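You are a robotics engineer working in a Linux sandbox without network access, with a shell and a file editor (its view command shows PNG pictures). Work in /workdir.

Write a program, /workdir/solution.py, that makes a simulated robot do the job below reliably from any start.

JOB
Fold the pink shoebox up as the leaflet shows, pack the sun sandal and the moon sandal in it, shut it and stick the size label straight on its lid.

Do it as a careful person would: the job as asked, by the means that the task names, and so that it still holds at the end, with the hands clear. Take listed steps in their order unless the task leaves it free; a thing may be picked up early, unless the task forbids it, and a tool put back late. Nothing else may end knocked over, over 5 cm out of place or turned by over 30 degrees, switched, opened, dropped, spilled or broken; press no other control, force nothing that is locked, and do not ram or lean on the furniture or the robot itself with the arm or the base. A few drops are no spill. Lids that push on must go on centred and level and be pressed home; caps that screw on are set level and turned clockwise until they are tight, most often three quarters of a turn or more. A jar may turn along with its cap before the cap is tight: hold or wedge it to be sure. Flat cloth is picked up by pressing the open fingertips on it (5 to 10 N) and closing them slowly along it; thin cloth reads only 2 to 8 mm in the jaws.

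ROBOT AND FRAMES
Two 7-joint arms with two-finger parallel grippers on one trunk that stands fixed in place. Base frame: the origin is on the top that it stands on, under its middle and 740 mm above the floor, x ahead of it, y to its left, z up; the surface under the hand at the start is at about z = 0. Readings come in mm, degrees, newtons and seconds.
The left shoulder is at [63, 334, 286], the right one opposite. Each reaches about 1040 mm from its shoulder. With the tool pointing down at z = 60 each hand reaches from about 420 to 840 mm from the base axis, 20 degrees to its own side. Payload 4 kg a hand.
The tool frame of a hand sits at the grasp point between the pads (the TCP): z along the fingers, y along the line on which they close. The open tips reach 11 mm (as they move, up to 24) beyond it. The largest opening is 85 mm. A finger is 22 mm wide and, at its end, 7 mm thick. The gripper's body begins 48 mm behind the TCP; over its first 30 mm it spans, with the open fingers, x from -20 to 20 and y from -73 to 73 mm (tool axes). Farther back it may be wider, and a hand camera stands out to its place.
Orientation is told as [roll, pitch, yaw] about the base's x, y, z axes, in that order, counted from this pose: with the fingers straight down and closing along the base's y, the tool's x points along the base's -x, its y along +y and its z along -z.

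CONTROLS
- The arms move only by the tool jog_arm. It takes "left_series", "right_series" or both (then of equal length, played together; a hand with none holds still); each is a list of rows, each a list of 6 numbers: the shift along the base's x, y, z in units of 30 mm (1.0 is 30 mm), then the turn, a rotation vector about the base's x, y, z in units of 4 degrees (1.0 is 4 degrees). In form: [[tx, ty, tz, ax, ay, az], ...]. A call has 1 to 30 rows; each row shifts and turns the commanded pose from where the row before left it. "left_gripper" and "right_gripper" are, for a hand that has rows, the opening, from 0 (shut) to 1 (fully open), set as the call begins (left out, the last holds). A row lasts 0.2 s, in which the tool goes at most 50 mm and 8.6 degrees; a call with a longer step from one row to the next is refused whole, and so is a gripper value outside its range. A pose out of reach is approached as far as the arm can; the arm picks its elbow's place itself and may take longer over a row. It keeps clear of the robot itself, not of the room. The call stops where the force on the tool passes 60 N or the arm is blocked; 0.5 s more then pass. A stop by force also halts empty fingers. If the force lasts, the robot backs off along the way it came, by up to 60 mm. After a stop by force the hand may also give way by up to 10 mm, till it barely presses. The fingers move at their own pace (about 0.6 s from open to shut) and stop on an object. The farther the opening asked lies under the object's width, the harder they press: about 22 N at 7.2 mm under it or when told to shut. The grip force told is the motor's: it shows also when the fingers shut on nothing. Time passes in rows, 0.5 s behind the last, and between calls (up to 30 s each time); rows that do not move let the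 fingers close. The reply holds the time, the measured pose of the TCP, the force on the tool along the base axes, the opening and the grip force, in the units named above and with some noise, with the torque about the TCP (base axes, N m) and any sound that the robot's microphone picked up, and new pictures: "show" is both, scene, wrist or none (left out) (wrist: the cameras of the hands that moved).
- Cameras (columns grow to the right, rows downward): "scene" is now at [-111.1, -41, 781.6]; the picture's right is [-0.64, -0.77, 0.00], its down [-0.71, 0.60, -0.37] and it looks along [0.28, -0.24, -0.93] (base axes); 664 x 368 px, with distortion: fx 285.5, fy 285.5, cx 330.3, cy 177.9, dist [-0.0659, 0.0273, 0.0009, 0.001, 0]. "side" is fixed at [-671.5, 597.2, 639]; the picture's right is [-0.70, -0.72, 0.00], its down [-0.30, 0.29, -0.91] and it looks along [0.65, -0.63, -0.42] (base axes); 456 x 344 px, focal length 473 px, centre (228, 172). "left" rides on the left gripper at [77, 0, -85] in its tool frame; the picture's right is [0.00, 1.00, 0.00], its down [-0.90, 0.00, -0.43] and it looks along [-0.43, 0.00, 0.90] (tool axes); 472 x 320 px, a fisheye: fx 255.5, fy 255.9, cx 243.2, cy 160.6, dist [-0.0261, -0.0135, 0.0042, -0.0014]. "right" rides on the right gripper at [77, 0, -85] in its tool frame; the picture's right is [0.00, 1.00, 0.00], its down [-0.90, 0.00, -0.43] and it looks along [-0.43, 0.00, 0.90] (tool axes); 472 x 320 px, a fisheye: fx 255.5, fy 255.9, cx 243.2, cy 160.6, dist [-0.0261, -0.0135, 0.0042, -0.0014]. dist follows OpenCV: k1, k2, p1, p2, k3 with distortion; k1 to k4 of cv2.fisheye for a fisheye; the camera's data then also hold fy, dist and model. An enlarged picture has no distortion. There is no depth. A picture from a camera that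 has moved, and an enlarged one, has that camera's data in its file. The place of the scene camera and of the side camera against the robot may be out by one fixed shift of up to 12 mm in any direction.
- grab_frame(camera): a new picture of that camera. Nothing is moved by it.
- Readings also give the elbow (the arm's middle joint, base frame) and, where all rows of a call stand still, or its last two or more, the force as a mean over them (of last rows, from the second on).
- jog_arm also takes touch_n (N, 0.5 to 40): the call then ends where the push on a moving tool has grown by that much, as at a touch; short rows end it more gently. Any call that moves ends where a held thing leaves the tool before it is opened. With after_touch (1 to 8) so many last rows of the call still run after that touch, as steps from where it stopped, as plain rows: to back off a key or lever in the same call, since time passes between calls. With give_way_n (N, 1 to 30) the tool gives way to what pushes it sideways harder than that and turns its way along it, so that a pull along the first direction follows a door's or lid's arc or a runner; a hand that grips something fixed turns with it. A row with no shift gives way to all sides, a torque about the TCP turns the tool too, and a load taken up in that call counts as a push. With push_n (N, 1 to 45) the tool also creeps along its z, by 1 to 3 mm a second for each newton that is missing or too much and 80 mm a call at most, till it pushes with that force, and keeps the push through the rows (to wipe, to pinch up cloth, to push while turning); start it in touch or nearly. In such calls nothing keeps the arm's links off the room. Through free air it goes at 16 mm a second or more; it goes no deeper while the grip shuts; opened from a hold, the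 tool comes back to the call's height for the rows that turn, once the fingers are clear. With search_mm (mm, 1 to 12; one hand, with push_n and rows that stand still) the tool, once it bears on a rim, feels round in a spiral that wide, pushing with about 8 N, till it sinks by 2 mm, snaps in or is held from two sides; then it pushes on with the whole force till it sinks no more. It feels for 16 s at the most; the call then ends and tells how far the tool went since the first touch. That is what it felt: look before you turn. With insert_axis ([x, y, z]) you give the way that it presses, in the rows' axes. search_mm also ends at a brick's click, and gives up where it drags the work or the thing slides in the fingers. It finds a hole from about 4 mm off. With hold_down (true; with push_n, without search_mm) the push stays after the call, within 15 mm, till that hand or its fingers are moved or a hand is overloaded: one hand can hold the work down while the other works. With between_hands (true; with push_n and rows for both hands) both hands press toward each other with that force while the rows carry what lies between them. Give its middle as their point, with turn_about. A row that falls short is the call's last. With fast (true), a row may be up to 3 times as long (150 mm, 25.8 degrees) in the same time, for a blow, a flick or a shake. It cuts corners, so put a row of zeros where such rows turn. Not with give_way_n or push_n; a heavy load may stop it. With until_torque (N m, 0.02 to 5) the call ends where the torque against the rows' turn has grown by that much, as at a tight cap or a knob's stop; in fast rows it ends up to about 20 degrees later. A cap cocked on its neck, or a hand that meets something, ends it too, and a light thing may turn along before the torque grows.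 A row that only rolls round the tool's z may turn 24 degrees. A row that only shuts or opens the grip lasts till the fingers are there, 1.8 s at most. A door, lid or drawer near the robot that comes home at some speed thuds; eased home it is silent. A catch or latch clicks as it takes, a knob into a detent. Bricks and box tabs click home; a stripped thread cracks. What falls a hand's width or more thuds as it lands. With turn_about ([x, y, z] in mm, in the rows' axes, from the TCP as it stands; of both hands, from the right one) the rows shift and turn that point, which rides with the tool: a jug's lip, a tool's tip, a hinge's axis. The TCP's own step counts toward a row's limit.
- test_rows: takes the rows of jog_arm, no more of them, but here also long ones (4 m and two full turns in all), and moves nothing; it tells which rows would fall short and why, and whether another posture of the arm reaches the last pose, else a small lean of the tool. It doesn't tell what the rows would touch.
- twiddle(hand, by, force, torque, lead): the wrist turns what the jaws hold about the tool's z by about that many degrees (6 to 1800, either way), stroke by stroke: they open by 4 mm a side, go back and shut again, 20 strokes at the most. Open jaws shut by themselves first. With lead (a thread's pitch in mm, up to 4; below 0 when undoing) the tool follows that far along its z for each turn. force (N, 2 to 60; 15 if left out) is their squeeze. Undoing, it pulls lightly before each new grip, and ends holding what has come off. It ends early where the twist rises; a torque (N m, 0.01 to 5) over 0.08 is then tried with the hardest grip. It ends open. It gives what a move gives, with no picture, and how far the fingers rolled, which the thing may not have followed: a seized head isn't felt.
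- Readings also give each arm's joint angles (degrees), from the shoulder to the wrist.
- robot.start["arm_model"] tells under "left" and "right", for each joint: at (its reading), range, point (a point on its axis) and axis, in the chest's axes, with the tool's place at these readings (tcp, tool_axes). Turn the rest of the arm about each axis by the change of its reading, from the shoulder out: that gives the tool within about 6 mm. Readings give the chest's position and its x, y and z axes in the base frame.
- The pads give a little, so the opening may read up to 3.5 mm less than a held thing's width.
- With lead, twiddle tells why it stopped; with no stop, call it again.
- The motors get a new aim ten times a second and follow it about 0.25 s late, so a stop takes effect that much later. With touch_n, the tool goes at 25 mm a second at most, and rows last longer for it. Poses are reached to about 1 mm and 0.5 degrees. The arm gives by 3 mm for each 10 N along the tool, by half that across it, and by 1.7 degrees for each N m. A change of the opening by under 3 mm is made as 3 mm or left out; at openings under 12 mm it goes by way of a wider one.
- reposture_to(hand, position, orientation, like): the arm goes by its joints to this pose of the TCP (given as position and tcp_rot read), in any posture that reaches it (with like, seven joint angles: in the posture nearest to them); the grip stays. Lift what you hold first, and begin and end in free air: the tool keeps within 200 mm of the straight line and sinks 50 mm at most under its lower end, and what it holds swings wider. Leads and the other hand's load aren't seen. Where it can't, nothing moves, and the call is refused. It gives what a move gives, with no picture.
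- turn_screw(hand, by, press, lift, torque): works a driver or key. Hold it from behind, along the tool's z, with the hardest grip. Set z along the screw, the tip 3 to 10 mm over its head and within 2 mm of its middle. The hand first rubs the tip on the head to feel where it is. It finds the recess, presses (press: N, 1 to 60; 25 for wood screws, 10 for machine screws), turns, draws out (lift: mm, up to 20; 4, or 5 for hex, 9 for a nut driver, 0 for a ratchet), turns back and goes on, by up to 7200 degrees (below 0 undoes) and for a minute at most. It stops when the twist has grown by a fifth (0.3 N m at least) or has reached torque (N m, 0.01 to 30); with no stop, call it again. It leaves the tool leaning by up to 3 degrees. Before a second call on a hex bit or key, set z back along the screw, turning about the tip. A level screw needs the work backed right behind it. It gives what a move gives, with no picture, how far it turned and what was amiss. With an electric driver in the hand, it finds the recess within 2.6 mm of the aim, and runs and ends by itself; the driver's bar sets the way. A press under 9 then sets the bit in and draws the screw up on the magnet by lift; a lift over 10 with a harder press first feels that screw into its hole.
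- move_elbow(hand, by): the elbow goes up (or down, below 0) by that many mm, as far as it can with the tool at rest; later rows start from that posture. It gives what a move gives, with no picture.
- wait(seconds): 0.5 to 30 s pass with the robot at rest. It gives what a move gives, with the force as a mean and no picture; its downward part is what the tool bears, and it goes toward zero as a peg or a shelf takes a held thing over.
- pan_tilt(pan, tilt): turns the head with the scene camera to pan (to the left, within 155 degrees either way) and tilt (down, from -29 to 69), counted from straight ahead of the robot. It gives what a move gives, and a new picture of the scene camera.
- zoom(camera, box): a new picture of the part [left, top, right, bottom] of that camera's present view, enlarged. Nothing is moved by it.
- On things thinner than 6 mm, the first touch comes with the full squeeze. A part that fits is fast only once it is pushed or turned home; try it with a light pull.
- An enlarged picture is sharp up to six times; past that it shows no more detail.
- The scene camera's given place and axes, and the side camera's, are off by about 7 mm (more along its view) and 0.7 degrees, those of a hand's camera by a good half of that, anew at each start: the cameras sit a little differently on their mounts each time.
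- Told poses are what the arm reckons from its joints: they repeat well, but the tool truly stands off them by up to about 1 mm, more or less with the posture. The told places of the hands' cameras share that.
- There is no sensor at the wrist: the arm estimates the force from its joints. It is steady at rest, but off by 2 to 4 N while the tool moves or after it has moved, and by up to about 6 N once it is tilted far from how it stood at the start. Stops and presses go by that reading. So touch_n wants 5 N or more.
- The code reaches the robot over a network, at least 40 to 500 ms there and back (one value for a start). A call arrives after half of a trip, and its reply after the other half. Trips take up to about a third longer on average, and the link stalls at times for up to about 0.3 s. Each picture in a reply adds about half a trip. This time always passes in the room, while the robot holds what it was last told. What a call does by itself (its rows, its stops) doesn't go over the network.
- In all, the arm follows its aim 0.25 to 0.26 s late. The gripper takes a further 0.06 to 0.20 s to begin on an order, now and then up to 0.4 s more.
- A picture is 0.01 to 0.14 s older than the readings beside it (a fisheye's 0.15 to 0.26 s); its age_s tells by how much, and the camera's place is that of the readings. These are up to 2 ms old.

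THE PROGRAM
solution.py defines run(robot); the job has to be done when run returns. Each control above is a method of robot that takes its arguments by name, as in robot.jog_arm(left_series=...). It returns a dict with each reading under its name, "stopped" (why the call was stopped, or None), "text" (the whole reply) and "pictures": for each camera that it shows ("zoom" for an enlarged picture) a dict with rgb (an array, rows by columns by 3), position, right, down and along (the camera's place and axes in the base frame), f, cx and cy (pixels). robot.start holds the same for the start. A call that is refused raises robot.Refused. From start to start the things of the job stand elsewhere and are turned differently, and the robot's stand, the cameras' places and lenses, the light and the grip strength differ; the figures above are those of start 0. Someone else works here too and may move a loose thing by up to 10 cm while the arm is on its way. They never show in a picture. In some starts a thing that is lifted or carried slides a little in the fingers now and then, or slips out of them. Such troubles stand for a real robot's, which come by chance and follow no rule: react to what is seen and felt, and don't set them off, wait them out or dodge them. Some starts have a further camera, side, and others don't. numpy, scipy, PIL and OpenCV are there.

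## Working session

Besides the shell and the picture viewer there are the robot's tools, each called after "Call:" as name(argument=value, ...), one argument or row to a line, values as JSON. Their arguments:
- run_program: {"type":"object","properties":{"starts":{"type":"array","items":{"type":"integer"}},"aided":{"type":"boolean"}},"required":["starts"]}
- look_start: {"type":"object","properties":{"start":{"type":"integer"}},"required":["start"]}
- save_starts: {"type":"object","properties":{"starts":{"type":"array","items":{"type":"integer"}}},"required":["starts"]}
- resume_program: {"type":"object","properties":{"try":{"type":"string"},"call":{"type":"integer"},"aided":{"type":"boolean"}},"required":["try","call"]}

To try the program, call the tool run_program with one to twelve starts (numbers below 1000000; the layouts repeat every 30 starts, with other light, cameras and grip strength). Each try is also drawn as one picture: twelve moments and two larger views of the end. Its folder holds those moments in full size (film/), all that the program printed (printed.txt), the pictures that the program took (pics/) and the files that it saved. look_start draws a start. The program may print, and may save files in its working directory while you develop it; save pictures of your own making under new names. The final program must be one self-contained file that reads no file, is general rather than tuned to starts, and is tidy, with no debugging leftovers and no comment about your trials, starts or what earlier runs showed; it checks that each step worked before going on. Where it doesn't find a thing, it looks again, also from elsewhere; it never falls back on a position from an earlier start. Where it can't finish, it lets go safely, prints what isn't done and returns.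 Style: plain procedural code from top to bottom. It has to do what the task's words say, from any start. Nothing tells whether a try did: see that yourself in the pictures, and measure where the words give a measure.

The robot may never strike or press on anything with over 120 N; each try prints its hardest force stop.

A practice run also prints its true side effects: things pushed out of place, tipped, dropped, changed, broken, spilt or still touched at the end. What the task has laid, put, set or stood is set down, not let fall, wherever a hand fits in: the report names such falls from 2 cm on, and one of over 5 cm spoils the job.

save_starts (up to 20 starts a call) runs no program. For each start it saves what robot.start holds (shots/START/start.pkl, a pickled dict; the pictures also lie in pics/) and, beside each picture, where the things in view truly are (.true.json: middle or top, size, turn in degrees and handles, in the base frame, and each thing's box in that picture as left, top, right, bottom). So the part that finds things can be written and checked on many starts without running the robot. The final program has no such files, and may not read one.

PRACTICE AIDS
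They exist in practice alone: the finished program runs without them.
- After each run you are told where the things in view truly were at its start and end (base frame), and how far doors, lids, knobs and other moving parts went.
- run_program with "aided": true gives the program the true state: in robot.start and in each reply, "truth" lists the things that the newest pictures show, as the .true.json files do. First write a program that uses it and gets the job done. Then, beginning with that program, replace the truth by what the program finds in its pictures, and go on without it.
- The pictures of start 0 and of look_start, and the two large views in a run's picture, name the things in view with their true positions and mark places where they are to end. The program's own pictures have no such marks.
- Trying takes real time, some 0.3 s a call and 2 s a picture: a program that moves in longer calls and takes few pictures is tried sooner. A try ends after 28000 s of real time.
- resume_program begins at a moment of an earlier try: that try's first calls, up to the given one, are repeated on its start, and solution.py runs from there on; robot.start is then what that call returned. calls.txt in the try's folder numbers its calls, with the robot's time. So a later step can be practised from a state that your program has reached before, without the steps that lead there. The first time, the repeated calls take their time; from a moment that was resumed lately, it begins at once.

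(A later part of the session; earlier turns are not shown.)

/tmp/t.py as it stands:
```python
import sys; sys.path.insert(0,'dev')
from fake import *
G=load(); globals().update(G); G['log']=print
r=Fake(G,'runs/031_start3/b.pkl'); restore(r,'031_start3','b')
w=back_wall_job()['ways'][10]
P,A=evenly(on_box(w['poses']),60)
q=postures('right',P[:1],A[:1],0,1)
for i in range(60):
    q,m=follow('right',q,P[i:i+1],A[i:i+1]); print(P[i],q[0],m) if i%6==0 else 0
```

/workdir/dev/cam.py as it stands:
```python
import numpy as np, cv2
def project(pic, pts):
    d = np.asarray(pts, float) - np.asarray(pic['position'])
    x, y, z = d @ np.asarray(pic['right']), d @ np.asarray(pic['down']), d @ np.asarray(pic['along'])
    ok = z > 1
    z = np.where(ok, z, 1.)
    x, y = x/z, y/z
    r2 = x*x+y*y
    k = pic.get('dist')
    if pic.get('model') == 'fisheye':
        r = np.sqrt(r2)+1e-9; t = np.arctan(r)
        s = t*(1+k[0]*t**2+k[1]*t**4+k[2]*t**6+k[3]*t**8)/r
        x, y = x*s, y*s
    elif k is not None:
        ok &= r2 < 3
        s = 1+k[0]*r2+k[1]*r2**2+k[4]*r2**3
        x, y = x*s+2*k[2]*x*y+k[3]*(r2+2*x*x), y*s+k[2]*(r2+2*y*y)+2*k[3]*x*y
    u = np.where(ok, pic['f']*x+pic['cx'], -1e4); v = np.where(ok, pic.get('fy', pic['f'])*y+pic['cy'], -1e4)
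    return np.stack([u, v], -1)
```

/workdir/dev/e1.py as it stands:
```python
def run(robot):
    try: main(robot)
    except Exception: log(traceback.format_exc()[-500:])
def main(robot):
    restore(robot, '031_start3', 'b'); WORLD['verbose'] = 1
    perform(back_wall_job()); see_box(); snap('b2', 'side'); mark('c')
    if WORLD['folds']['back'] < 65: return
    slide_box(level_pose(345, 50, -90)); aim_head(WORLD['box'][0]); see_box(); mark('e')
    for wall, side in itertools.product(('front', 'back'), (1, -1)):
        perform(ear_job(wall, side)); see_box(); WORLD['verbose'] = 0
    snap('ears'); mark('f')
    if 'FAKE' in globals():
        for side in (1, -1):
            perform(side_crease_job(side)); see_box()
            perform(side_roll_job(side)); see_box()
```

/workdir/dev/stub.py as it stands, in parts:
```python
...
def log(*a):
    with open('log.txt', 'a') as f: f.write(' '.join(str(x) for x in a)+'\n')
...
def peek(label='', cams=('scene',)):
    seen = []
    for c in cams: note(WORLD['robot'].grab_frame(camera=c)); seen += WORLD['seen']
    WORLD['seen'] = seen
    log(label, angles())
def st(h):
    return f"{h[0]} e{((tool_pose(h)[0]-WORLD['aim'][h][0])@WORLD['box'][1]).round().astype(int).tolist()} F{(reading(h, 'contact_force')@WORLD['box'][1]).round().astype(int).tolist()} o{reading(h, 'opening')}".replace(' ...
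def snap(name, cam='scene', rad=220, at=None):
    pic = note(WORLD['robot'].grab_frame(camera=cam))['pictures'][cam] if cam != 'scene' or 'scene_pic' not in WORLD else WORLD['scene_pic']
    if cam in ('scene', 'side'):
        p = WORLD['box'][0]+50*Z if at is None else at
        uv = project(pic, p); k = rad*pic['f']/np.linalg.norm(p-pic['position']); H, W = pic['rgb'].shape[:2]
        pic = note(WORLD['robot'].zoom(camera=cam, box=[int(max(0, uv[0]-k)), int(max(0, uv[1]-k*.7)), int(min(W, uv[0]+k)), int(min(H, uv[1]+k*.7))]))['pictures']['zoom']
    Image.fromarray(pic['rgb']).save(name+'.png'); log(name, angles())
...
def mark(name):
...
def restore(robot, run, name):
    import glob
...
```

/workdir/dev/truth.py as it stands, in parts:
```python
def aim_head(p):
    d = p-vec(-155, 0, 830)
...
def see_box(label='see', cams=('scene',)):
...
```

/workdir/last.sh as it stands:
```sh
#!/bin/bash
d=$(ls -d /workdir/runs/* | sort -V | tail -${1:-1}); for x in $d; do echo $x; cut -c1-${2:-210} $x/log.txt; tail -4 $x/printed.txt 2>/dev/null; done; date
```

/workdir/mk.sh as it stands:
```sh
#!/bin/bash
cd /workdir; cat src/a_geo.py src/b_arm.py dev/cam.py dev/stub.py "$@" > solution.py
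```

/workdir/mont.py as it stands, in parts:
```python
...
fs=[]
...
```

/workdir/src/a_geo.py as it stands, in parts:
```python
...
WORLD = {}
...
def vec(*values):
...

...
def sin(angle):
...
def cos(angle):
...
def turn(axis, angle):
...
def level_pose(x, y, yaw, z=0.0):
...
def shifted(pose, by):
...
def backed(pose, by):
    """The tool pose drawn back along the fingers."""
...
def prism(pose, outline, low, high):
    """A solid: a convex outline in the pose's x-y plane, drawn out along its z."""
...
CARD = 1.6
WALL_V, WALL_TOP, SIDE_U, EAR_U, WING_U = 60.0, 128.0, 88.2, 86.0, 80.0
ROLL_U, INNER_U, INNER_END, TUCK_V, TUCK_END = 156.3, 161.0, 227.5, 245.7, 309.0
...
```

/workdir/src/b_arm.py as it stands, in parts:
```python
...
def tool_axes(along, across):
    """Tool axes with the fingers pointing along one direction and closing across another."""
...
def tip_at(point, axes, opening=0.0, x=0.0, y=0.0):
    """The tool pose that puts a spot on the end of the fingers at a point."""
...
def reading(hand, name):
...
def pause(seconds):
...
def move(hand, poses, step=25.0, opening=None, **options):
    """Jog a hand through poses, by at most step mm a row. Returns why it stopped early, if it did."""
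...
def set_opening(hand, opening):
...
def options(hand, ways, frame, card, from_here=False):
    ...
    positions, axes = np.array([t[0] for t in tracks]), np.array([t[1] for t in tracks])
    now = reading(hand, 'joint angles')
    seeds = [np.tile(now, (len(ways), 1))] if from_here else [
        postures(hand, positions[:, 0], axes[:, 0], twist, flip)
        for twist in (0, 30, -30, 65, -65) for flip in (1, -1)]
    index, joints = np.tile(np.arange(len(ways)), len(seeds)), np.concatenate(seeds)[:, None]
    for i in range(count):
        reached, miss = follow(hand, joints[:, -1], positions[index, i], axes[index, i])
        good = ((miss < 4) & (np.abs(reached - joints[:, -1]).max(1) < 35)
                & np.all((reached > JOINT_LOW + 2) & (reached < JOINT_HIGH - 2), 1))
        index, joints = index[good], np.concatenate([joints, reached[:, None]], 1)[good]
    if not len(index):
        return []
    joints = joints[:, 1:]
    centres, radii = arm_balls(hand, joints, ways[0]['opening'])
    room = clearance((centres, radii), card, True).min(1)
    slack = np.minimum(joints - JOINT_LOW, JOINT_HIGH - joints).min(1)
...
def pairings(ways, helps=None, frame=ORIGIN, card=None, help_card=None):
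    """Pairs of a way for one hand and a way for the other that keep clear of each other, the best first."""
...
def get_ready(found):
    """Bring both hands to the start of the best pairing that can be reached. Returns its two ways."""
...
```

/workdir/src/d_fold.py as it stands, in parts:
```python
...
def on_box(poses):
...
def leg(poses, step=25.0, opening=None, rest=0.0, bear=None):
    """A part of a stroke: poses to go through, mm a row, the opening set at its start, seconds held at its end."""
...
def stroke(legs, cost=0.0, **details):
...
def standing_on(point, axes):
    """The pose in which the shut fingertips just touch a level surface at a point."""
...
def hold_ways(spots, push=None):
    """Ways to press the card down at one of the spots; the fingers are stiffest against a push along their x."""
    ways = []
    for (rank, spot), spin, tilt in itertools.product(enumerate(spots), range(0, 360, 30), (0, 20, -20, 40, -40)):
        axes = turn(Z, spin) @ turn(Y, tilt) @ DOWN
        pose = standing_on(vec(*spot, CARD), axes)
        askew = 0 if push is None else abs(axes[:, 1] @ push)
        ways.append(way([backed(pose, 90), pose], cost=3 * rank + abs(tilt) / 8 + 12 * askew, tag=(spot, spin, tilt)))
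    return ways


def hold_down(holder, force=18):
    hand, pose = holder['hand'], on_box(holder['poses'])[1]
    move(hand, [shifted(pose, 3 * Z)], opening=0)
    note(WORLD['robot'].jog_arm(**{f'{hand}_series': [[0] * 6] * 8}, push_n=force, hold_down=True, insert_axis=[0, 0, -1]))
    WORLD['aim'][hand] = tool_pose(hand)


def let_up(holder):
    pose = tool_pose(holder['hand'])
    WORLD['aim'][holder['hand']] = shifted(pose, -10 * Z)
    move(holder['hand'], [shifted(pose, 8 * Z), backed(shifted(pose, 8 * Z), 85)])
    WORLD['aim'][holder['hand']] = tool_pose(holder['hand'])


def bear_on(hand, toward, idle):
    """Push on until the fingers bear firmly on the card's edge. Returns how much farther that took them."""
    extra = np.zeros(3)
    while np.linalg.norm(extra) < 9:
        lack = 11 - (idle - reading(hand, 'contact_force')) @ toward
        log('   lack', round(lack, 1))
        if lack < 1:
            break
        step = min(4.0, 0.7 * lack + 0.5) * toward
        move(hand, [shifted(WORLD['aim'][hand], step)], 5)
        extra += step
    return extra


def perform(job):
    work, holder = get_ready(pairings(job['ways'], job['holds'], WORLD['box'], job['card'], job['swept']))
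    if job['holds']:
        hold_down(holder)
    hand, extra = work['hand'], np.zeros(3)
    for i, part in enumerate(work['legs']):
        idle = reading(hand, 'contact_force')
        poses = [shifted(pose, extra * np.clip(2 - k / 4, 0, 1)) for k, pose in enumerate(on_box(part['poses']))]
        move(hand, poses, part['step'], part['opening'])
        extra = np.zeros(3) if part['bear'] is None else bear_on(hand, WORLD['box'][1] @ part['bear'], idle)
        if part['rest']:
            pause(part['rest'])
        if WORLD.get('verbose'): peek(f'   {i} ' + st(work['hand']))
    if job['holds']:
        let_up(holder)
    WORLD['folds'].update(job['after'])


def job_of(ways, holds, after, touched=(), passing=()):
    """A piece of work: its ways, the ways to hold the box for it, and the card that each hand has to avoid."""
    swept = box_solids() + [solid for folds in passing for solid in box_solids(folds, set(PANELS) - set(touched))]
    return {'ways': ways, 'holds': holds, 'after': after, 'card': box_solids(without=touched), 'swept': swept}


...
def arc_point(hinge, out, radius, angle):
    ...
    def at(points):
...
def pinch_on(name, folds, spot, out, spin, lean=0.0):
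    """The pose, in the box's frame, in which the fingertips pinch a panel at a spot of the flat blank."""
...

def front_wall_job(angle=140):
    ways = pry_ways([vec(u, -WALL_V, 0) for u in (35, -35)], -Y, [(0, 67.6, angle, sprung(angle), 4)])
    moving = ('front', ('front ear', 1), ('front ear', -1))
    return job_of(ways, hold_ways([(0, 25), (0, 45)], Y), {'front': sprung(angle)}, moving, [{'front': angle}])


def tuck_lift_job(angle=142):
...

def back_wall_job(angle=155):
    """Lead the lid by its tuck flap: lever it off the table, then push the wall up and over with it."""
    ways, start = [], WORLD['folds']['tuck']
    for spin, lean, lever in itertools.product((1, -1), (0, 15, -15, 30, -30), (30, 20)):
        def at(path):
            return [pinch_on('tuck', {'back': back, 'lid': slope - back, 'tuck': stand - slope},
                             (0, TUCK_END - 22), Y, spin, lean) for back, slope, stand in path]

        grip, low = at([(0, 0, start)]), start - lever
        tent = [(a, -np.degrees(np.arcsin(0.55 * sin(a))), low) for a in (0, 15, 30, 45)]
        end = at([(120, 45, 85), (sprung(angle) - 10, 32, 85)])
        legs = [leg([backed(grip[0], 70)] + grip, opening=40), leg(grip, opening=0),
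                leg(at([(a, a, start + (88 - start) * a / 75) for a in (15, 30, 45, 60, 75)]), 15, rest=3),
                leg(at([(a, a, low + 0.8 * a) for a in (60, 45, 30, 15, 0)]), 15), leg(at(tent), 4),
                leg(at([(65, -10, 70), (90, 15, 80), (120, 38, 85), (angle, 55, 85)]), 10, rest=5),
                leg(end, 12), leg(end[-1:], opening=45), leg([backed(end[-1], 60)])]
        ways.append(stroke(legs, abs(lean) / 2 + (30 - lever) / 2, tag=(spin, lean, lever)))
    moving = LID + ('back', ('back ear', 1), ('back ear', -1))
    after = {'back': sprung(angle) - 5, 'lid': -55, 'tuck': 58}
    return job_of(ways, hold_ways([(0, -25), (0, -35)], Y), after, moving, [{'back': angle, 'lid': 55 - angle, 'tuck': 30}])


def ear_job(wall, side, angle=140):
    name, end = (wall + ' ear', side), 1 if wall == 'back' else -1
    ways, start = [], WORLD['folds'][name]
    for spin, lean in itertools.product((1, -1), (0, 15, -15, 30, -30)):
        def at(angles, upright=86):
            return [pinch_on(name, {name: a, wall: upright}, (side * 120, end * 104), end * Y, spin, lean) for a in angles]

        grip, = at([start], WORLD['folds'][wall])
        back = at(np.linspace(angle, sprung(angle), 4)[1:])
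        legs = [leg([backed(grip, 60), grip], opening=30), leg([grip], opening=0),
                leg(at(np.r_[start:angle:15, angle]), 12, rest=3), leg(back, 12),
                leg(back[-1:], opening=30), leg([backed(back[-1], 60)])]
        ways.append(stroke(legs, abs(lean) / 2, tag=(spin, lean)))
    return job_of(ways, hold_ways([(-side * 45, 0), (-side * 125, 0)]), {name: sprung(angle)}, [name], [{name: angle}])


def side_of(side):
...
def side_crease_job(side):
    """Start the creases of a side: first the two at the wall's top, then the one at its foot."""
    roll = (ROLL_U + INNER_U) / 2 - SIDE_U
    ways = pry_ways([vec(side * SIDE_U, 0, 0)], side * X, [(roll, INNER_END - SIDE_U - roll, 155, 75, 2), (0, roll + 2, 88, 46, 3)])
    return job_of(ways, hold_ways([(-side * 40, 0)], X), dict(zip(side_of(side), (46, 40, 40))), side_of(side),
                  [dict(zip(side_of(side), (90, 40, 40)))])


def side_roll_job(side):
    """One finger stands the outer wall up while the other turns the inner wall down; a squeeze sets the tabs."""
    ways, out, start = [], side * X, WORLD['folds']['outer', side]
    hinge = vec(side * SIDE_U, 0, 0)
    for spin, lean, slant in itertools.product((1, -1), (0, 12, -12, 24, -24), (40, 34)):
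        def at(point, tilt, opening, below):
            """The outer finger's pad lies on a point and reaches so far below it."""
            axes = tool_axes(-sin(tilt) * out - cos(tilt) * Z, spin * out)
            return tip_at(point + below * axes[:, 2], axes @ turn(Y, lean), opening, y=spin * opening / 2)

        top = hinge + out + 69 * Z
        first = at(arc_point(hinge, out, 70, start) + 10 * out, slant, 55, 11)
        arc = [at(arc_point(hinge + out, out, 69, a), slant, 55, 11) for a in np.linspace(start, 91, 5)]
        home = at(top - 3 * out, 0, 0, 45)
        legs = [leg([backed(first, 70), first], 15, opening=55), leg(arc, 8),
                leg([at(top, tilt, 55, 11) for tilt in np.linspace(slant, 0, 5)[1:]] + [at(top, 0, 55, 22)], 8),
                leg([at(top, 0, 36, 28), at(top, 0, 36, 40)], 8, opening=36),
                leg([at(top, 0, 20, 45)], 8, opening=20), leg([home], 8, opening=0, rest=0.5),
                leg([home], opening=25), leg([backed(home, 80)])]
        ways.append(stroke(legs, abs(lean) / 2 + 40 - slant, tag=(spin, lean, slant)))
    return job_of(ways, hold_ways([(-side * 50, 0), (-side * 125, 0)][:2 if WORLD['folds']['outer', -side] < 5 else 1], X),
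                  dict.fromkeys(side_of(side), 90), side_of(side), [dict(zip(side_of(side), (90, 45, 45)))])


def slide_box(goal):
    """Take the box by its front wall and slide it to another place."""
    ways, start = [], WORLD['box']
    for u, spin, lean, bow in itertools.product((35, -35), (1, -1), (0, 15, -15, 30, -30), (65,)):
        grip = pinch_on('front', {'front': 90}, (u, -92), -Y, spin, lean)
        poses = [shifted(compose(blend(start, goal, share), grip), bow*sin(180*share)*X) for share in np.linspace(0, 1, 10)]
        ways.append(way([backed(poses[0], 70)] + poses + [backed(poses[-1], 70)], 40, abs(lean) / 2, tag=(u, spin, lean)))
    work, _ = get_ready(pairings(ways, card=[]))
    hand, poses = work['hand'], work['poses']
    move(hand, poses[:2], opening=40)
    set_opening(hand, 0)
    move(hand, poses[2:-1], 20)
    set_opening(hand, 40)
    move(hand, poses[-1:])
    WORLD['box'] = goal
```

```bash
cd /workdir && sed -i 's/if i%6==0 else 0/if m>2.5 else 0/' /tmp/t.py; python3 /tmp/t.py
```

```text
[344.3 203.3 218.3] [ 65.7  47.9   6.4  49.8  -2.1  86.  -51.9] [2.8]
[363.   87.5  88.6] [ 18.9  40.2 -27.6 111.8 -35.   18.2   3.3] [2.8]
[363.7  83.4  75.5] [ 12.6  44.3 -34.  113.8 -36.8  13.5   9.2] [3.6]
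[364.4  79.3  62.4] [  6.6  49.3 -40.  115.5 -37.3   8.9  14.2] [4.6]
[364.5  78.4  51.5] [  2.3  54.1 -44.5 116.5 -36.6   5.3  17.6] [3.6]
[359.5 109.5  61.2] [ 13.2  48.8 -36.9 112.6 -39.4   9.3  12.2] [6.2]
[358.6 115.2  70.4] [ 21.6  44.  -27.8 110.1 -39.5  14.9   6.8] [7.7]
[357.6 120.9  79.5] [ 30.4  40.7 -18.6 107.2 -37.5  20.4   0.1] [6.2]
[356.7 126.6  88.7] [ 38.4  38.8 -10.5 104.  -34.   25.8  -7.2] [4.5]
[355.8 132.3  97.8] [ 45.3  37.8  -3.7 100.3 -29.9  31.1 -14.4] [3.8]
[354.7 139.2 108.5] [ 50.6  37.5   1.1  96.5 -26.3  36.1 -20.6] [2.9]
```

```bash
cd /workdir && sed -i 's/good = ((miss < 4)/good = ((miss < 10)/' src/b_arm.py; ./mk.sh dev/truth.py src/d_fold.py dev/e1.py; python3 dev/fake.py runs/031_start3/b.pkl 2>&1 | grep -E '  ready|NONE' | cut -c1-200 | head -7
```

```text
  ready 11 [('right', 7, 47, (-1, 0, 30)), ('left', 25, 14, ((0, -25), 90, -20))] dq 0.0 real 1
  ready 7 [('left', 2, 88, (-35, 1, 0)), ('right', 8, 0, None)] dq 0.0 real 1
  ready 8 [('right', 3, 37, (1, 0)), ('left', 11, 40, ((-125, 0), 60, 0))] dq 0.0 real 2
   NONE left work all 0 nocard 0 nothing 0
   NONE left help all 421 nocard 833 nothing 844
   NONE right work all 29 nocard 29 nothing 29
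   NONE right help all 411 nocard 859 nothing 859
```

```bash
cd /workdir && python3 - <<'EOF'
s=open('src/d_fold.py').read()
s=s.replace("def at(angles, upright=86):","def at(angles):").replace("wall: upright}","wall: 88}")
s=s.replace("        grip, = at([start], WORLD['folds'][wall])\n","        grip = shifted(*at([start]), 56 * end * (cos(WORLD['folds'][wall]) - cos(88)) * Y)\n")
open('src/d_fold.py','w').write(s)
EOF
./mk.sh dev/truth.py src/d_fold.py dev/e1.py; python3 dev/fake.py runs/031_start3/b.pkl 2>&1 | grep -E '  ready|NONE' | cut -c1-200 | head -7 | tail -3
```

```text
  ready 6 [('right', 70, 10, (-1, -30)), ('left', 17, 31, ((-125, 0), 180, 40))] dq 0.0 real 4
   NONE left work all 0 nocard 30 nothing 30
   NONE left help all 373 nocard 833 nothing 844
```

Call:
resume_program(
  try="031_start3",
  call=82,
  aided=true,
)

```text
start 3: the program ran to its end; ended at 387 s after 96 calls; force stops 0; side effects: none; picture: runs/032_start3/film.png
truly, at the start (base frame, mm): pink shoebox middle [306.0, 490.0, 1.0], turned 173.0 degrees; sun sandal middle [332.0, 55.0, 14.0], turned -19.0 degrees; pink shoebox inside top [305.0, 486.0, 2.0], turned 173.0 degrees; moon sandal middle [38.0, 145.0, 14.0], turned -13.0 degrees; size label middle [299.0, 723.0, 75.0], turned 101.0 degrees; label feeder middle [263.0, 716.0, 38.0], turned 101.0 degrees; pink shoebox right front ear middle [206.0, 596.0, 1.0], turned to -0.0 degrees (shut 90.0, open 0.0); pink shoebox right wall top middle [148.0, 510.0, 1.0], turned to 0.0 degrees (shut 90.0, open 0.0); pink shoebox right outer wall middle [185.0, 506.0, 1.0], turned to -0.0 degrees (shut 90.0, open 0.0); pink shoebox right inner wall middle [113.0, 515.0, 1.0], turned to 0.0 degrees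 (shut 90.0, open 0.0); pink shoebox front wall middle [318.0, 583.0, 1.0], turned to 0.0 degrees (shut 90.0, open 0.0); pink shoebox tuck flap middle [271.0, 216.0, 1.0], turned to -0.0 degrees (shut 90.0, open 0.0); pink shoebox left lid wing middle [387.0, 290.0, 1.0], turned to 0.0 degrees (shut 90.0, open 0.0); pink shoebox right back ear middle [182.0, 413.0, 1.0], turned to 0.0 degrees (shut 90.0, open 0.0); pink shoebox lid middle [282.0, 304.0, 1.0], turned to 0.0 degrees (shut 90.0, open 0.0); pink shoebox left front ear middle [430.0, 567.0, 1.0], turned to -0.0 degrees (shut 90.0, open 0.0)
truly, at the end (base frame, mm): pink shoebox middle [346.0, 51.0, 1.0], turned -90.0 degrees; sun sandal middle [380.0, -400.0, 14.0], turned 90.0 degrees; pink shoebox inside top [350.0, 51.0, 2.0], turned -90.0 degrees; moon sandal middle [380.0, -481.0, 14.0], turned -90.0 degrees; size label middle [299.0, 723.0, 75.0], turned 101.0 degrees; pink shoebox left back ear middle [390.0, 142.0, 40.0], turned to 79.8 degrees (shut 90.0, open 0.0); pink shoebox left front ear middle [307.0, 141.0, 37.0], turned to 80.1 degrees (shut 90.0, open 0.0); pink shoebox right front ear middle [308.0, -40.0, 37.0], turned to 80.0 degrees (shut 90.0, open 0.0); pink shoebox right back ear middle [391.0, -40.0, 40.0], turned to 79.7 degrees (shut 90.0, open 0.0); pink shoebox right wall top middle [347.0, -108.0, 1.0], turned to 1.2 degrees (shut 90.0, open 0.0); pink shoebox right inner wall middle [347.0, -144.0, 2.0], turned to -0.0 degrees (shut 90.0, open 0.0); pink shoebox left lid wing middle [484.0, 157.0, 79.0], turned to -1.2 degrees (shut 90.0, open 0.0); pink shoebox right outer wall middle [347.0, -72.0, 1.0], turned to -0.0 degrees (shut 90.0, open 0.0); pink shoebox left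 outer wall middle [346.0, 173.0, 1.0], turned to 0.0 degrees (shut 90.0, open 0.0); pink shoebox back wall middle [416.0, 51.0, 34.0], turned to 72.7 degrees (shut 90.0, open 0.0); pink shoebox left wall top middle [345.0, 209.0, 1.0], turned to 0.9 degrees (shut 90.0, open 0.0)
truly, parts that move: pink shoebox right front ear turns from 90 (shut) to 0 (open) degrees: -0 at the start, -6.4 to 140.2 on the way, 80 at the end; pink shoebox right wall top turns from 90 (shut) to 0 (open) degrees: 0 at the start, 0 to 1.2 on the way, 1.2 at the end; pink shoebox right outer wall turns from 90 (shut) to 0 (open) degrees: -0 at the start, -0.1 to 0.1 on the way, -0 at the end; pink shoebox right inner wall turns from 90 (shut) to 0 (open) degrees: 0 at the start, 0 to 0 on the way, -0 at the end; pink shoebox front wall turns from 90 (shut) to 0 (open) degrees: 0 at the start, 0 to 141.2 on the way, 81.7 at the end; pink shoebox tuck flap turns from 90 (shut) to 0 (open) degrees: -0 at the start, -0 to 143.2 on the way, 50 at the end; pink shoebox left lid wing turns from 90 (shut) to 0 (open) degrees: 0 at the start, -12.4 to 0.8 on the way, -1.2 at the end; pink shoebox right back ear turns from 90 (shut) to 0 (open) degrees: 0 at the start, -25.2 to 140.3 on the way, 79.7 at the end
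```

```bash
cd /workdir && ./last.sh 1 200
```

```text
/workdir/runs/032_start3
  ready 11 [('right', 7, 47, (-1, 0, 30)), ('left', 25, 14, ((0, -25), 90, -20))] dq 2.0 real 76
   0 r e[0,0,0] F[1,-2,-4] o40.0 #88 t206 box[319,360,1]y-171t0 front=81 tuck=80
   1 r e[1,0,0] F[0,-3,-3] o2.0 #90 t207 tuck=79
   2 r e[0,0,0] F[-1,1,-6] o2.0 #93 t216 box[320,360,1]y-170t0 back=71 lid=6 tuck=11
   3 r e[0,-1,2] F[-1,-3,-5] o2.0 #95 t220 box[320,360,1]y-171t0 back=3 lid=-4 tuck=51
   4 r e[-1,4,0] F[0,4,-4] o2.0 #97 t223 box[320,365,1]y-171t0 back=36 lid=-54 tuck=70
   5 r e[0,2,3] F[0,2,1] o2.0 #100 t235 back=149 lid=-96 tuck=34 be+=-25 be-=-25
   6 r e[0,1,1] F[-3,-1,-3] o2.0 #102 t237 back=81 lid=-48 tuck=52 be+=-10 be-=-10
   7 r e[1,1,0] F[0,1,-3] o44.8 #104 t239 box[320,364,1]y-171t0 back=76 lid=-50 tuck=51
   8 r e[0,2,0] F[0,0,-3] o44.8 #106 t240 back=73 tuck=50
see #108 t242 
b2 #110 t242 
=== MARK c call 110 t 242.2
  ready 7 [('left', 2, 88, (-35, 1, 0)), ('right', 8, 0, None)] dq 1.0 real 143
see #119 t261 box[345,51,1]y-90t0 back=70 lid=-52
=== MARK e call 119 t 260.8
  ready 27 [('right', 2, 37, (1, 0)), ('left', 9, 38, ((-125, 0), 330, 0))] dq 2.0 real 163
   0 r e[0,0,0] F[-2,0,-3] o30.0 #125 t275 
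   1 r e[-1,1,1] F[-2,2,-2] o2.0 #127 t276 box[343,50,1]y-91t0 front=87
   2 r e[1,0,0] F[2,0,0] o2.0 #130 t285 box[345,50,1]y-90t0 front=89 fe+=140
   3 r e[1,0,0] F[2,-2,2] o2.0 #132 t288 front=88 fe+=85
   4 r e[1,0,0] F[-2,0,-2] o30.0 #134 t290 front=82 fe+=80
   5 r e[0,0,0] F[-2,1,-4] o30.0 #136 t291 
see #138 t293 
  ready 8 [('left', 4, 37, (1, 0)), ('right', 9, 33, ((125, 0), 30, 20))] dq 3.0 real 201
see #151 t323 be+=-9 fe-=80
  ready 23 [('right', 8, 28, (-1, 0)), ('left', 10, 33, ((-125, 0), 330, -20))] dq 1.0 real 233
see #164 t353 box[345,51,1]y-90t0 back=72 lid?-60 be+=80 w+=-9 be-=-8
  ready 6 [('left', 8, 31, (1, 0)), ('right', 10, 45, ((125, 0), 180, -20))] dq 2.0 real 268
see #177 t386 box[346,51,1]y-90t0 back=73 be-=80
ears #178 t386 
=== MARK f call 178 t 386.5
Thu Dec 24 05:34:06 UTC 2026
```

```bash
cd /workdir
cat > dev/e1.py <<'EOF'
def run(robot):
    try: main(robot)
    except Exception: log(traceback.format_exc()[-300:])
def main(robot):
    restore(robot, '032_start3', 'f'); WORLD['verbose'] = 1; WORLD.pop('scene_pic')
    for side in (1, -1):
        perform(side_crease_job(side)); see_box(); snap(f'c{side}'); mark(f'g{side}')
        perform(side_roll_job(side)); see_box(); snap(f'r{side}'); mark(f'h{side}')
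        if WORLD['folds']['inner', side] < 80: break
EOF
./mk.sh dev/truth.py src/d_fold.py dev/e1.py; python3 dev/fake.py runs/032_start3/f.pkl 2>&1 | grep -E '  ready|NONE' | cut -c1-200
```

```text
  ready 27 [('right', 23, 26, (1, 12)), ('left', 19, 25, ((-40, 0), 330, 0))] dq 0.0 real 2
  ready 6 [('right', 5, 35, (1, 0, 40)), ('left', 10, 46, ((-125, 0), 0, -20))] dq 0.0 real 3
  ready 30 [('left', 21, 28, (1, -12)), ('right', 24, 20, ((40, 0), 210, 0))] dq 0.0 real 4
   NONE left work all 72 nocard 72 nothing 72
   NONE left help all 142 nocard 423 nothing 423
   NONE right work all 10 nocard 10 nothing 10
   NONE right help all 129 nocard 423 nothing 423
```

View /workdir/runs/032_start3/ears.png

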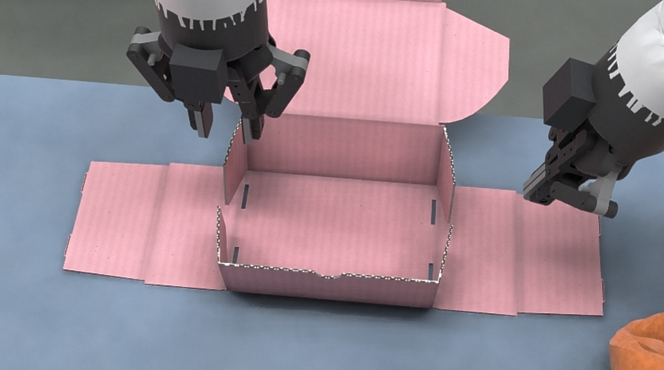

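```bash
cd /workdir && python3 - <<'EOF'
s=open('src/d_fold.py').read()
s=s.replace("pose = standing_on(vec(*spot, CARD), axes)","pose = standing_on(vec(*spot, CARD)[:3], axes)")
s=s.replace("hold_ways([(-side * 50, 0), (-side * 125, 0)][:2 if WORLD['folds']['outer', -side] < 5 else 1], X)","hold_ways([(-side * 50, 0), (-side * 125, 0) if WORLD['folds']['outer', -side] < 5 else (-side * 86, 0, 69.7)], X)")
open('src/d_fold.py','w').write(s)
EOF
./mk.sh dev/truth.py src/d_fold.py dev/e1.py; python3 dev/fake.py runs/032_start3/f.pkl 2>&1 | grep -E '  ready|NONE' | cut -c1-200 | tail -1
```

```text
  ready 17 [('left', 12, 35, (-1, 0, 40)), ('right', 8, 61, ((86, 0, 69.7), 180, -20))] dq 0.0 real 4
```

Call:
resume_program(
  try="032_start3",
  call=178,
  aided=true,
)

```text
start 3: the program ran to its end; ended at 567 s after 108 calls; force stops 2, the hardest at 64 N; side effects: tb box left side is still touched; tb box left inner is still touched; picture: runs/033_start3/film.png
truly, at the start (base frame, mm): pink shoebox middle [306.0, 490.0, 1.0], turned 173.0 degrees; sun sandal middle [332.0, 55.0, 14.0], turned -19.0 degrees; pink shoebox inside top [305.0, 486.0, 2.0], turned 173.0 degrees; moon sandal middle [38.0, 145.0, 14.0], turned -13.0 degrees; size label middle [299.0, 723.0, 75.0], turned 101.0 degrees; label feeder middle [263.0, 716.0, 38.0], turned 101.0 degrees; pink shoebox right front ear middle [206.0, 596.0, 1.0], turned to -0.0 degrees (shut 90.0, open 0.0); pink shoebox right wall top middle [148.0, 510.0, 1.0], turned to 0.0 degrees (shut 90.0, open 0.0); pink shoebox right outer wall middle [185.0, 506.0, 1.0], turned to -0.0 degrees (shut 90.0, open 0.0); pink shoebox right inner wall middle [113.0, 515.0, 1.0], turned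 to 0.0 degrees (shut 90.0, open 0.0); pink shoebox front wall middle [318.0, 583.0, 1.0], turned to 0.0 degrees (shut 90.0, open 0.0); pink shoebox tuck flap middle [271.0, 216.0, 1.0], turned to -0.0 degrees (shut 90.0, open 0.0); pink shoebox left lid wing middle [387.0, 290.0, 1.0], turned to 0.0 degrees (shut 90.0, open 0.0); pink shoebox right back ear middle [182.0, 413.0, 1.0], turned to 0.0 degrees (shut 90.0, open 0.0); pink shoebox lid middle [282.0, 304.0, 1.0], turned to 0.0 degrees (shut 90.0, open 0.0); pink shoebox left front ear middle [430.0, 567.0, 1.0], turned to -0.0 degrees (shut 90.0, open 0.0)
truly, at the end (base frame, mm): pink shoebox middle [348.0, 97.0, 38.0], turned -91.0 degrees; sun sandal middle [380.0, -400.0, 14.0], turned 90.0 degrees; pink shoebox inside top [352.0, 96.0, 39.0], turned -91.0 degrees; moon sandal middle [380.0, -481.0, 14.0], turned -90.0 degrees; size label middle [299.0, 723.0, 75.0], turned 101.0 degrees; pink shoebox left inner wall middle [348.0, 128.0, 115.0], turned to 103.7 degrees (shut 90.0, open 0.0); pink shoebox left wall top middle [349.0, 154.0, 134.0], turned to 6.0 degrees (shut 90.0, open 0.0); pink shoebox left outer wall middle [349.0, 167.0, 101.0], turned to 90.3 degrees (shut 90.0, open 0.0); pink shoebox left front ear middle [307.0, 165.0, 103.0], turned to 90.3 degrees (shut 90.0, open 0.0); pink shoebox left back ear middle [396.0, 163.0, 105.0], turned to 89.9 degrees (shut 90.0, open 0.0); pink shoebox front wall middle [280.0, 86.0, 68.0], turned to 76.7 degrees (shut 90.0, open 0.0); pink shoebox back wall middle [420.0, 85.0, 68.0], turned to 68.5 degrees (shut 90.0, open 0.0); pink shoebox right inner wall middle [346.0, -34.0, 68.0], turned to 85.0 degrees (shut 90.0, open 0.0); pink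 shoebox left lid wing middle [493.0, 168.0, 145.0], turned to -0.9 degrees (shut 90.0, open 0.0); pink shoebox right wall top middle [345.0, -49.0, 38.0], turned to 10.4 degrees (shut 90.0, open 0.0); pink shoebox lid middle [490.0, 69.0, 108.0], turned to -57.3 degrees (shut 90.0, open 0.0)
truly, parts that move: pink shoebox right front ear turns from 90 (shut) to 0 (open) degrees: -0 at the start, -0.7 to 140.2 on the way, 77.4 at the end; pink shoebox right wall top turns from 90 (shut) to 0 (open) degrees: 0 at the start, 0 to 24.5 on the way, 10.4 at the end; pink shoebox right outer wall turns from 90 (shut) to 0 (open) degrees: -0 at the start, -0.1 to 95.9 on the way, 45.9 at the end; pink shoebox right inner wall turns from 90 (shut) to 0 (open) degrees: 0 at the start, 0 to 148.3 on the way, 85 at the end; pink shoebox front wall turns from 90 (shut) to 0 (open) degrees: 0 at the start, 0 to 90 on the way, 76.7 at the end; pink shoebox tuck flap turns from 90 (shut) to 0 (open) degrees: -0 at the start, -0 to 79.8 on the way, 48.4 at the end; pink shoebox left lid wing turns from 90 (shut) to 0 (open) degrees: 0 at the start, -12.4 to 0.8 on the way, -0.9 at the end; pink shoebox right back ear turns from 90 (shut) to 0 (open) degrees: 0 at the start, -25.2 to 140.3 on the way, 79.4 at the end
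```

```bash
cd /workdir && ./last.sh 1 200; ./mont.py 2 0.7 'c1*' 'r1*' 'c-1*' 'r-1*'
```

```text
/workdir/runs/033_start3
  ready 27 [('right', 23, 26, (1, 12)), ('left', 19, 25, ((-40, 0), 330, 0))] dq 1.0 real 259
   0 r e[0,0,0] F[0,0,-3] o0.0 #184 t403 box[346,51,1]y-90t0 front=82 back=73 lid?-60 tuck?50 fe+=80 be+=80 w+?-9 fe-=80 be-=80
   lack 2.9
   lack 0.2
   1 r e[6,-1,0] F[11,2,-1] o0.0 #187 t406 box[346,53,1]y-90t0 back=72
   2 r e[0,0,1] F[1,0,-2] o0.0 #191 t416 box[347,55,1]y-90t0 back=71 r+=8 i+=148
   3 r e[0,0,1] F[0,2,-4] o0.0 #193 t419 r+=0 i+=84
   4 r e[0,0,0] F[0,0,-3] o0.0 #195 t421 
   lack 4.7
   lack -1.8
   5 r e[6,0,1] F[13,2,0] o0.0 #198 t424 r+=3 i+=102
   6 r e[0,0,1] F[2,1,-2] o0.0 #201 t432 box[347,57,1]y-90t0 front=78 back=69 fe+=88 be+=87 o+=85 r+=0 i+=85 be-=79
   7 r e[0,0,1] F[0,0,-3] o0.0 #203 t436 fe+=80 be+=80 o+=45
see #205 t438 lid=-59
c1 #207 t438 
=== MARK g1 call 207 t 437.5
  ready 6 [('right', 5, 35, (1, 0, 40)), ('left', 10, 45, ((-125, 0), 0, -20))] dq 1.0 real 354
   0 r e[0,0,0] F[0,1,-4] o55.2 #213 t458 o+=46 r+=3 i+=102
   1 r e[0,0,0] F[2,0,-4] o55.2 #215 t461 box[347,57,2]y-90t1 front=77 fe+=114 be+=105 o+=96 r+=0 i+=86
   2 r e[-1,0,8] F[1,-1,15] o57.2 #217 t465 box[347,57,1]y-90t0 front=76 back=68 fe+=92 be+=91 o+=91 r+=6 i+=101
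   3 r e[0,0,0] F[1,-6,42] o49.2 #219 t467 fe+=91 be+=90 r+=7 i+=105
   STOP stopped in row 4 (right hand): the force on the tool passed its limit at 64 N (the readings are from after the stop); the commanded pose is now the measured one
   4 r e[0,0,0] F[1,1,2] o42.4 #221 t469 box[347,56,2]y-90t1 fe+=92 be+=91 r+=21 i+=109
   5 r e[-9,2,10] F[-12,-2,22] o39.6 #224 t471 box[348,48,1]y-90t0 front=77 back=69 be+=90 r+=24 i+=111
   6 r e[-9,2,12] F[1,0,0] o40.4 #226 t473 box[348,48,2]y-90t1 back=70 be+=91 r+=23 i+=110
   STOP stopped in row 4 (right hand): the held thing left the tool; the commanded pose is now the measured one
   7 r e[0,0,1] F[0,0,-3] o25.2 #229 t476 box[347,35,19]y-90t11 back?69 fe+=89 be+=88 o+=86 r+=9 i+=86 fe-=79 o-=11
see #231 t478 box[346,54,1]y-91t0 fe+=80 be+=80 o+=50 i+=85 o-=4
r1 #233 t478 
=== MARK h1 call 233 t 478.3
  ready 19 [('left', 15, 30, (1, 0)), ('right', 13, 26, ((40, 0), 180, 0))] dq 3.0 real 407
   0 l e[0,-1,0] F[-1,0,0] o0.0 #240 t495 back=67 lid?-58 tuck?48
   lack -1.4
   1 l e[-6,0,1] F[-14,-1,5] o0.0 #242 t497 box[347,54,1]y-91t0
   2 l e[0,-1,1] F[-1,0,0] o0.0 #246 t507 box[347,53,1]y-91t0 o+=49 fe-=80 be-=80 r-=8 i-=151
   3 l e[0,0,0] F[0,-1,1] o0.0 #248 t510 r-=0 i-=86
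   4 l e[0,-1,0] F[-1,-1,0] o0.0 #250 t513 
   lack -0.5
   5 l e[-6,0,1] F[-12,-1,5] o0.0 #252 t515 r-=2 i-=95
   6 l e[0,-1,0] F[0,-1,1] o0.0 #255 t523 front=76 back=66 fe-=89 be-=89 o-=88 r-=0 i-=87
   7 l e[0,-1,1] F[0,0,0] o0.0 #257 t526 fe-=80 be-=80 o-=47
see #259 t528 
c-1 #261 t528 
=== MARK g-1 call 261 t 528.0
  ready 14 [('left', 11, 36, (-1, 0, 40)), ('right', 8, 41, ((86, 0, 69.7), 180, -20))] dq 4.0 real 474
   0 l e[0,-1,0] F[-2,-3,0] o55.2 #267 t547 be+=84 o+=50 r+=12 i+=99 o-=48 r-=2 i-=100
   1 l e[0,0,0] F[-4,-2,0] o55.6 #269 t550 box[347,53,2]y-91t1 front=75 be+=86 fe-=111 be-=103 o-=96 r-=0 i-=88
   2 l e[1,0,9] F[-2,-5,21] o57.6 #271 t553 box[348,53,1]y-91t0 front=76 fe+=78 be+=85 o+=49 fe-=92 be-=91 o-=91 r-=5 i-=101
   3 l e[0,0,0] F[7,-11,47] o48.4 #273 t555 be+=86 i+=100 fe-=91 be-=90 r-=7 i-=104
   STOP stopped in row 4 (left hand): the force on the tool passed its limit at 62 N (the readings are from after the stop); the commanded pose is now the measured one
   4 l e[0,0,0] F[-2,-3,19] o45.2 #275 t557 box[349,53,1]y-91t0 fe+=77 be+=85 o+=50 i+=99 fe-=92 r-=18 i-=106
   5 l e[7,4,8] F[12,0,38] o40.8 #278 t560 box[352,64,1]y-91t0 be+=80 o+=49 r+=11 i+=97 be-=91 r-=23 i-=110
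   6 l e[8,4,11] F[-1,-1,4] o42.8 #280 t562 box[352,63,2]y-91t0 front=77 o+=50 i+=96 r-=21 i-=109
   7 l e[-2,-1,-8] F[-1,0,0] o53.2 #282 t564 box[347,96,39]y-91t20 be+=79 o+=46 i+=94 fe-=90 be-=90 o-=90 r-=10 i-=101
see #284 t566 box[348,97,38]y-91t21 back=68 lid=-57 r+=10 i+=85 r-=6 i-=104
r-1 #286 t566 box[348,97,38]y-91t20
=== MARK h-1 call 286 t 565.9
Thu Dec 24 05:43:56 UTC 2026
(928, 518)
```

View /workdir/pics/a.png

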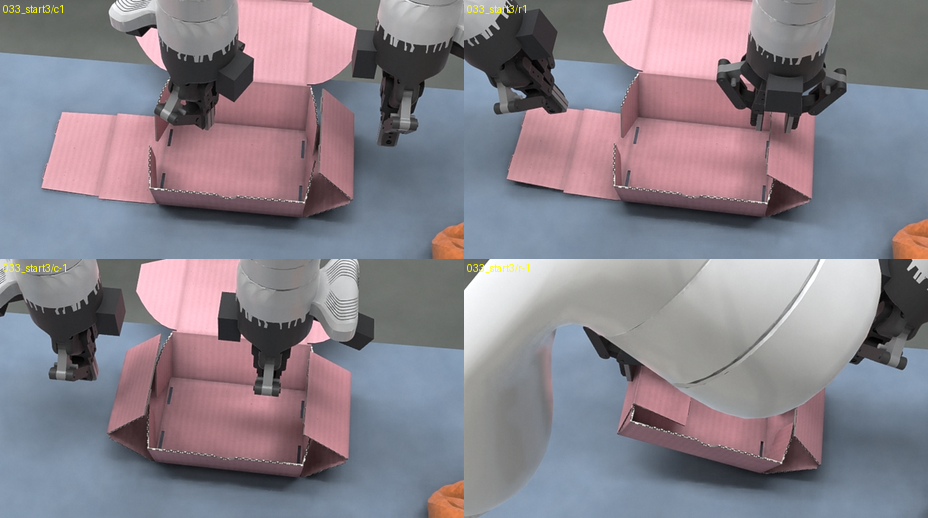

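```bash
cd /workdir
python3 - <<'EOF'
s=open('src/d_fold.py').read()
s=s.replace("""def hold_down(holder, force=18):
    hand, pose = holder['hand'], on_box(holder['poses'])[1]
""","""def hold_down(holder, force=18):
    if 'legs' in holder:
        return run_legs(holder)
    hand, pose = holder['hand'], on_box(holder['poses'])[1]
""")
s=s.replace("""def let_up(holder):
""","""def let_up(holder):
    if 'legs' in holder:
        set_opening(holder['hand'], 30)
        return move(holder['hand'], [backed(WORLD['aim'][holder['hand']], 60)])
""")
a=s.index("def perform(job):"); b=s.index("def job_of")
s=s[:a]+'''def run_legs(work):
    hand, extra = work['hand'], np.zeros(3)
    for i, part in enumerate(work['legs']):
        idle = reading(hand, 'contact_force')
        poses = [shifted(pose, extra * np.clip(2 - k / 4, 0, 1)) for k, pose in enumerate(on_box(part['poses']))]
        move(hand, poses, part['step'], part['opening'])
        snd = [l for l in WORLD['reading']['text'].split('\\n') if 'sound' in l or 'click' in l]
        extra = np.zeros(3) if part['bear'] is None else bear_on(hand, WORLD['box'][1] @ part['bear'], idle)
        if part['rest']:
            pause(part['rest'])
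        if WORLD.get('verbose'): peek(f'   {i} ' + st(hand) + ' '.join(snd))


def perform(job):
    work, holder = get_ready(pairings(job['ways'], job['holds'], WORLD['box'], job['card'], job['swept']))
    if job['holds']:
        hold_down(holder)
    run_legs(work)
    if job['holds']:
        let_up(holder)
    WORLD['folds'].update(job['after'])


'''+s[b:]
s=s.replace("def front_wall_job(angle=140)","def front_wall_job(angle=157)")
s=s.replace("def back_wall_job(angle=155)","def back_wall_job(angle=143)").replace("(120, 38, 85), (angle, 55, 85)","(120, 40, 85), (angle, 52, 85)").replace("'lid': 55 - angle","'lid': 52 - angle")
s=s.replace("hold_ways([(0, -25), (0, -35)], Y)","hold_ways([(0, -15), (0, -28)], Y)")
s=s.replace("def ear_job(wall, side, angle=140)","def ear_job(wall, side, angle=148)")
s=s.replace("INNER_END - SIDE_U - roll, 155, 75, 2), (0, roll + 2, 88, 46, 3)]","INNER_END - SIDE_U - roll, 105, 56, 1), (0, roll + 1, 86, 45, 2)]")
s=s.replace("roll = (ROLL_U + INNER_U) / 2 - SIDE_U","roll = INNER_U - SIDE_U").replace("(46, 40, 40)","(45, 0, 58)").replace("(90, 40, 40)","(90, 0, 58)")
a=s.index("def side_roll_job"); b=s.index("def slide_box")
s=s[:a]+'''def ear_holds(side):
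    """Ways to hold the box by a back ear so that the back wall stands upright."""
    name, ways = ('back ear', side), []
    for spin, lean in itertools.product((1, -1), (0, 15, -15, 30, -30)):
        grip, held = (pinch_on(name, folds, (side * 116, 100), Y, spin, lean) for folds in ({}, {'back': 91}))
        ways.append(stroke([leg([backed(grip, 60), grip], opening=30), leg([grip], opening=0), leg([held], 8)], abs(lean) / 3, tag=(spin, lean)))
    return ways


def side_roll_job(side):
    """One finger stands the outer wall up while the other turns the inner wall down; a squeeze sets the tabs."""
    ways, out, start = [], side * X, WORLD['folds']['outer', side]
    hinge, standing = vec(side * SIDE_U, 0, 0), sum(WORLD['folds'][name] for name in side_of(side))
    for spin, lean, slant in itertools.product((1, -1), (0, 12, -12, 24, -24), (42, 36)):
        def at(point, tilt, opening, below):
            """The outer finger's pad lies on a point and reaches so far below it."""
            axes = tool_axes(-sin(tilt) * out - cos(tilt) * Z, spin * out)
            return tip_at(point + below * axes[:, 2], axes @ turn(Y, lean), opening, y=spin * opening / 2)

        top = hinge + out + 70 * Z
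        arc = [at(arc_point(hinge + gap * out, out, 73.5, a), slant, 55, 10)
               for a, gap in zip(np.linspace(start, 90, 5), (2, 3, 4, 6, 7))]
        over = [shifted(arc[0], arc_point(4 * out, out, 56, a) - arc_point(0, out, 56, 190 - slant))
                for a in np.linspace(standing - 18, 190 - slant, 4)]
        home = at(top - 3 * out, 0, 0, 45)
        legs = [leg([backed(over[0], 40)] + over, 12, opening=55), leg(arc, 8),
                leg([at(top - depth * Z, tilt, 55, 0) for tilt, depth in ((30, 6), (20, 8), (10, 10))], 8),
                leg([at(top, 0, 55, 12), at(top, 0, 55, 20)], 8),
                leg([at(top, 0, 36, 22), at(top, 0, 36, 40)], 8, opening=36),
                leg([at(top, 0, 20, 45)], 8, opening=20), leg([at(top, 0, 12, 52)], 8, opening=12), leg([at(top - 3 * out, 0, 0, 52)], 8, opening=0, rest=0.5),
                leg([at(top - 3 * out, 0, 0, 60)], 3, rest=0.5),
                leg([home], opening=30), leg([backed(home, 80)])]
        ways.append(stroke(legs, abs(lean) / 2 + 42 - slant, tag=(spin, lean, slant)))
    holds = ear_holds(-side) if WORLD['folds']['outer', -side] < 80 else hold_ways([(-side * 86, 0, 69.7)], X)
    return job_of(ways, holds, dict.fromkeys(side_of(side), 90), side_of(side), [dict(zip(side_of(side), (90, 0, 90)))])


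'''+s[b:]
s=s.replace("        log('   lack', round(lack, 1))\n","        if lack >= 1: log('   lack', round(lack, 1))\n")
open('src/d_fold.py','w').write(s)
EOF
cat > dev/e1.py <<'EOF'
def run(robot):
    try: main(robot)
    except Exception: log(traceback.format_exc()[-300:])
def main(robot):
    restore(robot, '024_start3', 'a'); WORLD['solids']['shirt'] = prism(level_pose(195, -254, 0), [(115*cos(a), 115*sin(a)) for a in range(0, 360, 30)], 0, 45)
    perform(front_wall_job()); see_box()
    perform(tuck_lift_job()); see_box(); mark('b'); WORLD['verbose'] = 1
    perform(back_wall_job()); see_box(); mark('c'); WORLD['verbose'] = 0
    if WORLD['folds']['back'] < 55: return
    slide_box(level_pose(345, 50, -90)); aim_head(WORLD['box'][0]); see_box(); WORLD.pop('scene_pic'); mark('e')
    for wall, side in itertools.product(('front', 'back'), (1, -1)):
        perform(ear_job(wall, side)); see_box()
    mark('f')
    for side in (1, -1):
        WORLD['verbose'] = 0; perform(side_crease_job(side)); see_box(); mark(f'g{side}')
        WORLD['verbose'] = 1; perform(side_roll_job(side)); see_box(); snap(f'r{side}'); mark(f'h{side}')
        if WORLD['folds']['outer', side] < 80: break
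EOF
./mk.sh dev/truth.py src/d_fold.py dev/e1.py; python3 dev/fake.py runs/024_start3/a.pkl 2>&1 | grep -E '  ready|NONE|Error' | cut -c1-200
```

```text
  ready 31 [('left', 18, 49, (1, -12)), ('right', 12, 39, ((0, 25), 270, -40))] dq 0.0 real 1
  ready 21 [('right', 7, 55, (1, 0)), ('left', 13, 39, ((0, 150), 60, -40))] dq 0.0 real 2
  ready 21 [('right', 18, 56, (-1, -15, 30)), ('left', 34, 12, ((0, -28), 90, -40))] dq 0.0 real 3
  ready 6 [('left', 4, 88, (-35, 1, 0)), ('right', 10, 0, None)] dq 0.0 real 3
  ready 28 [('right', 4, 38, (1, 0)), ('left', 9, 35, ((-125, 0), 300, 0))] dq 0.0 real 5
  ready 6 [('left', 5, 38, (1, 0)), ('right', 12, 35, ((125, 0), 0, 40))] dq 0.0 real 5
  ready 18 [('right', 23, 16, (-1, 0)), ('left', 11, 37, ((-125, 0), 0, -40))] dq 0.0 real 7
  ready 6 [('left', 23, 16, (1, 0)), ('right', 10, 47, ((125, 0), 180, -20))] dq 0.0 real 8
  ready 13 [('right', 24, 25, (1, 12)), ('left', 29, 13, ((-40, 0), 0, -20))] dq 0.0 real 9
  ready 36 [('right', 5, 35, (1, 0, 42)), ('left', 3, 34, (1, 0))] dq 0.0 real 9
  ready 16 [('left', 10, 48, (1, 0)), ('right', 30, 12, ((40, 0), 180, -20))] dq 0.0 real 10
  ready 11 [('left', 11, 35, (-1, 0, 42)), ('right', 5, 63, ((86, 0, 69.7), 180, -20))] dq 0.0 real 10
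```

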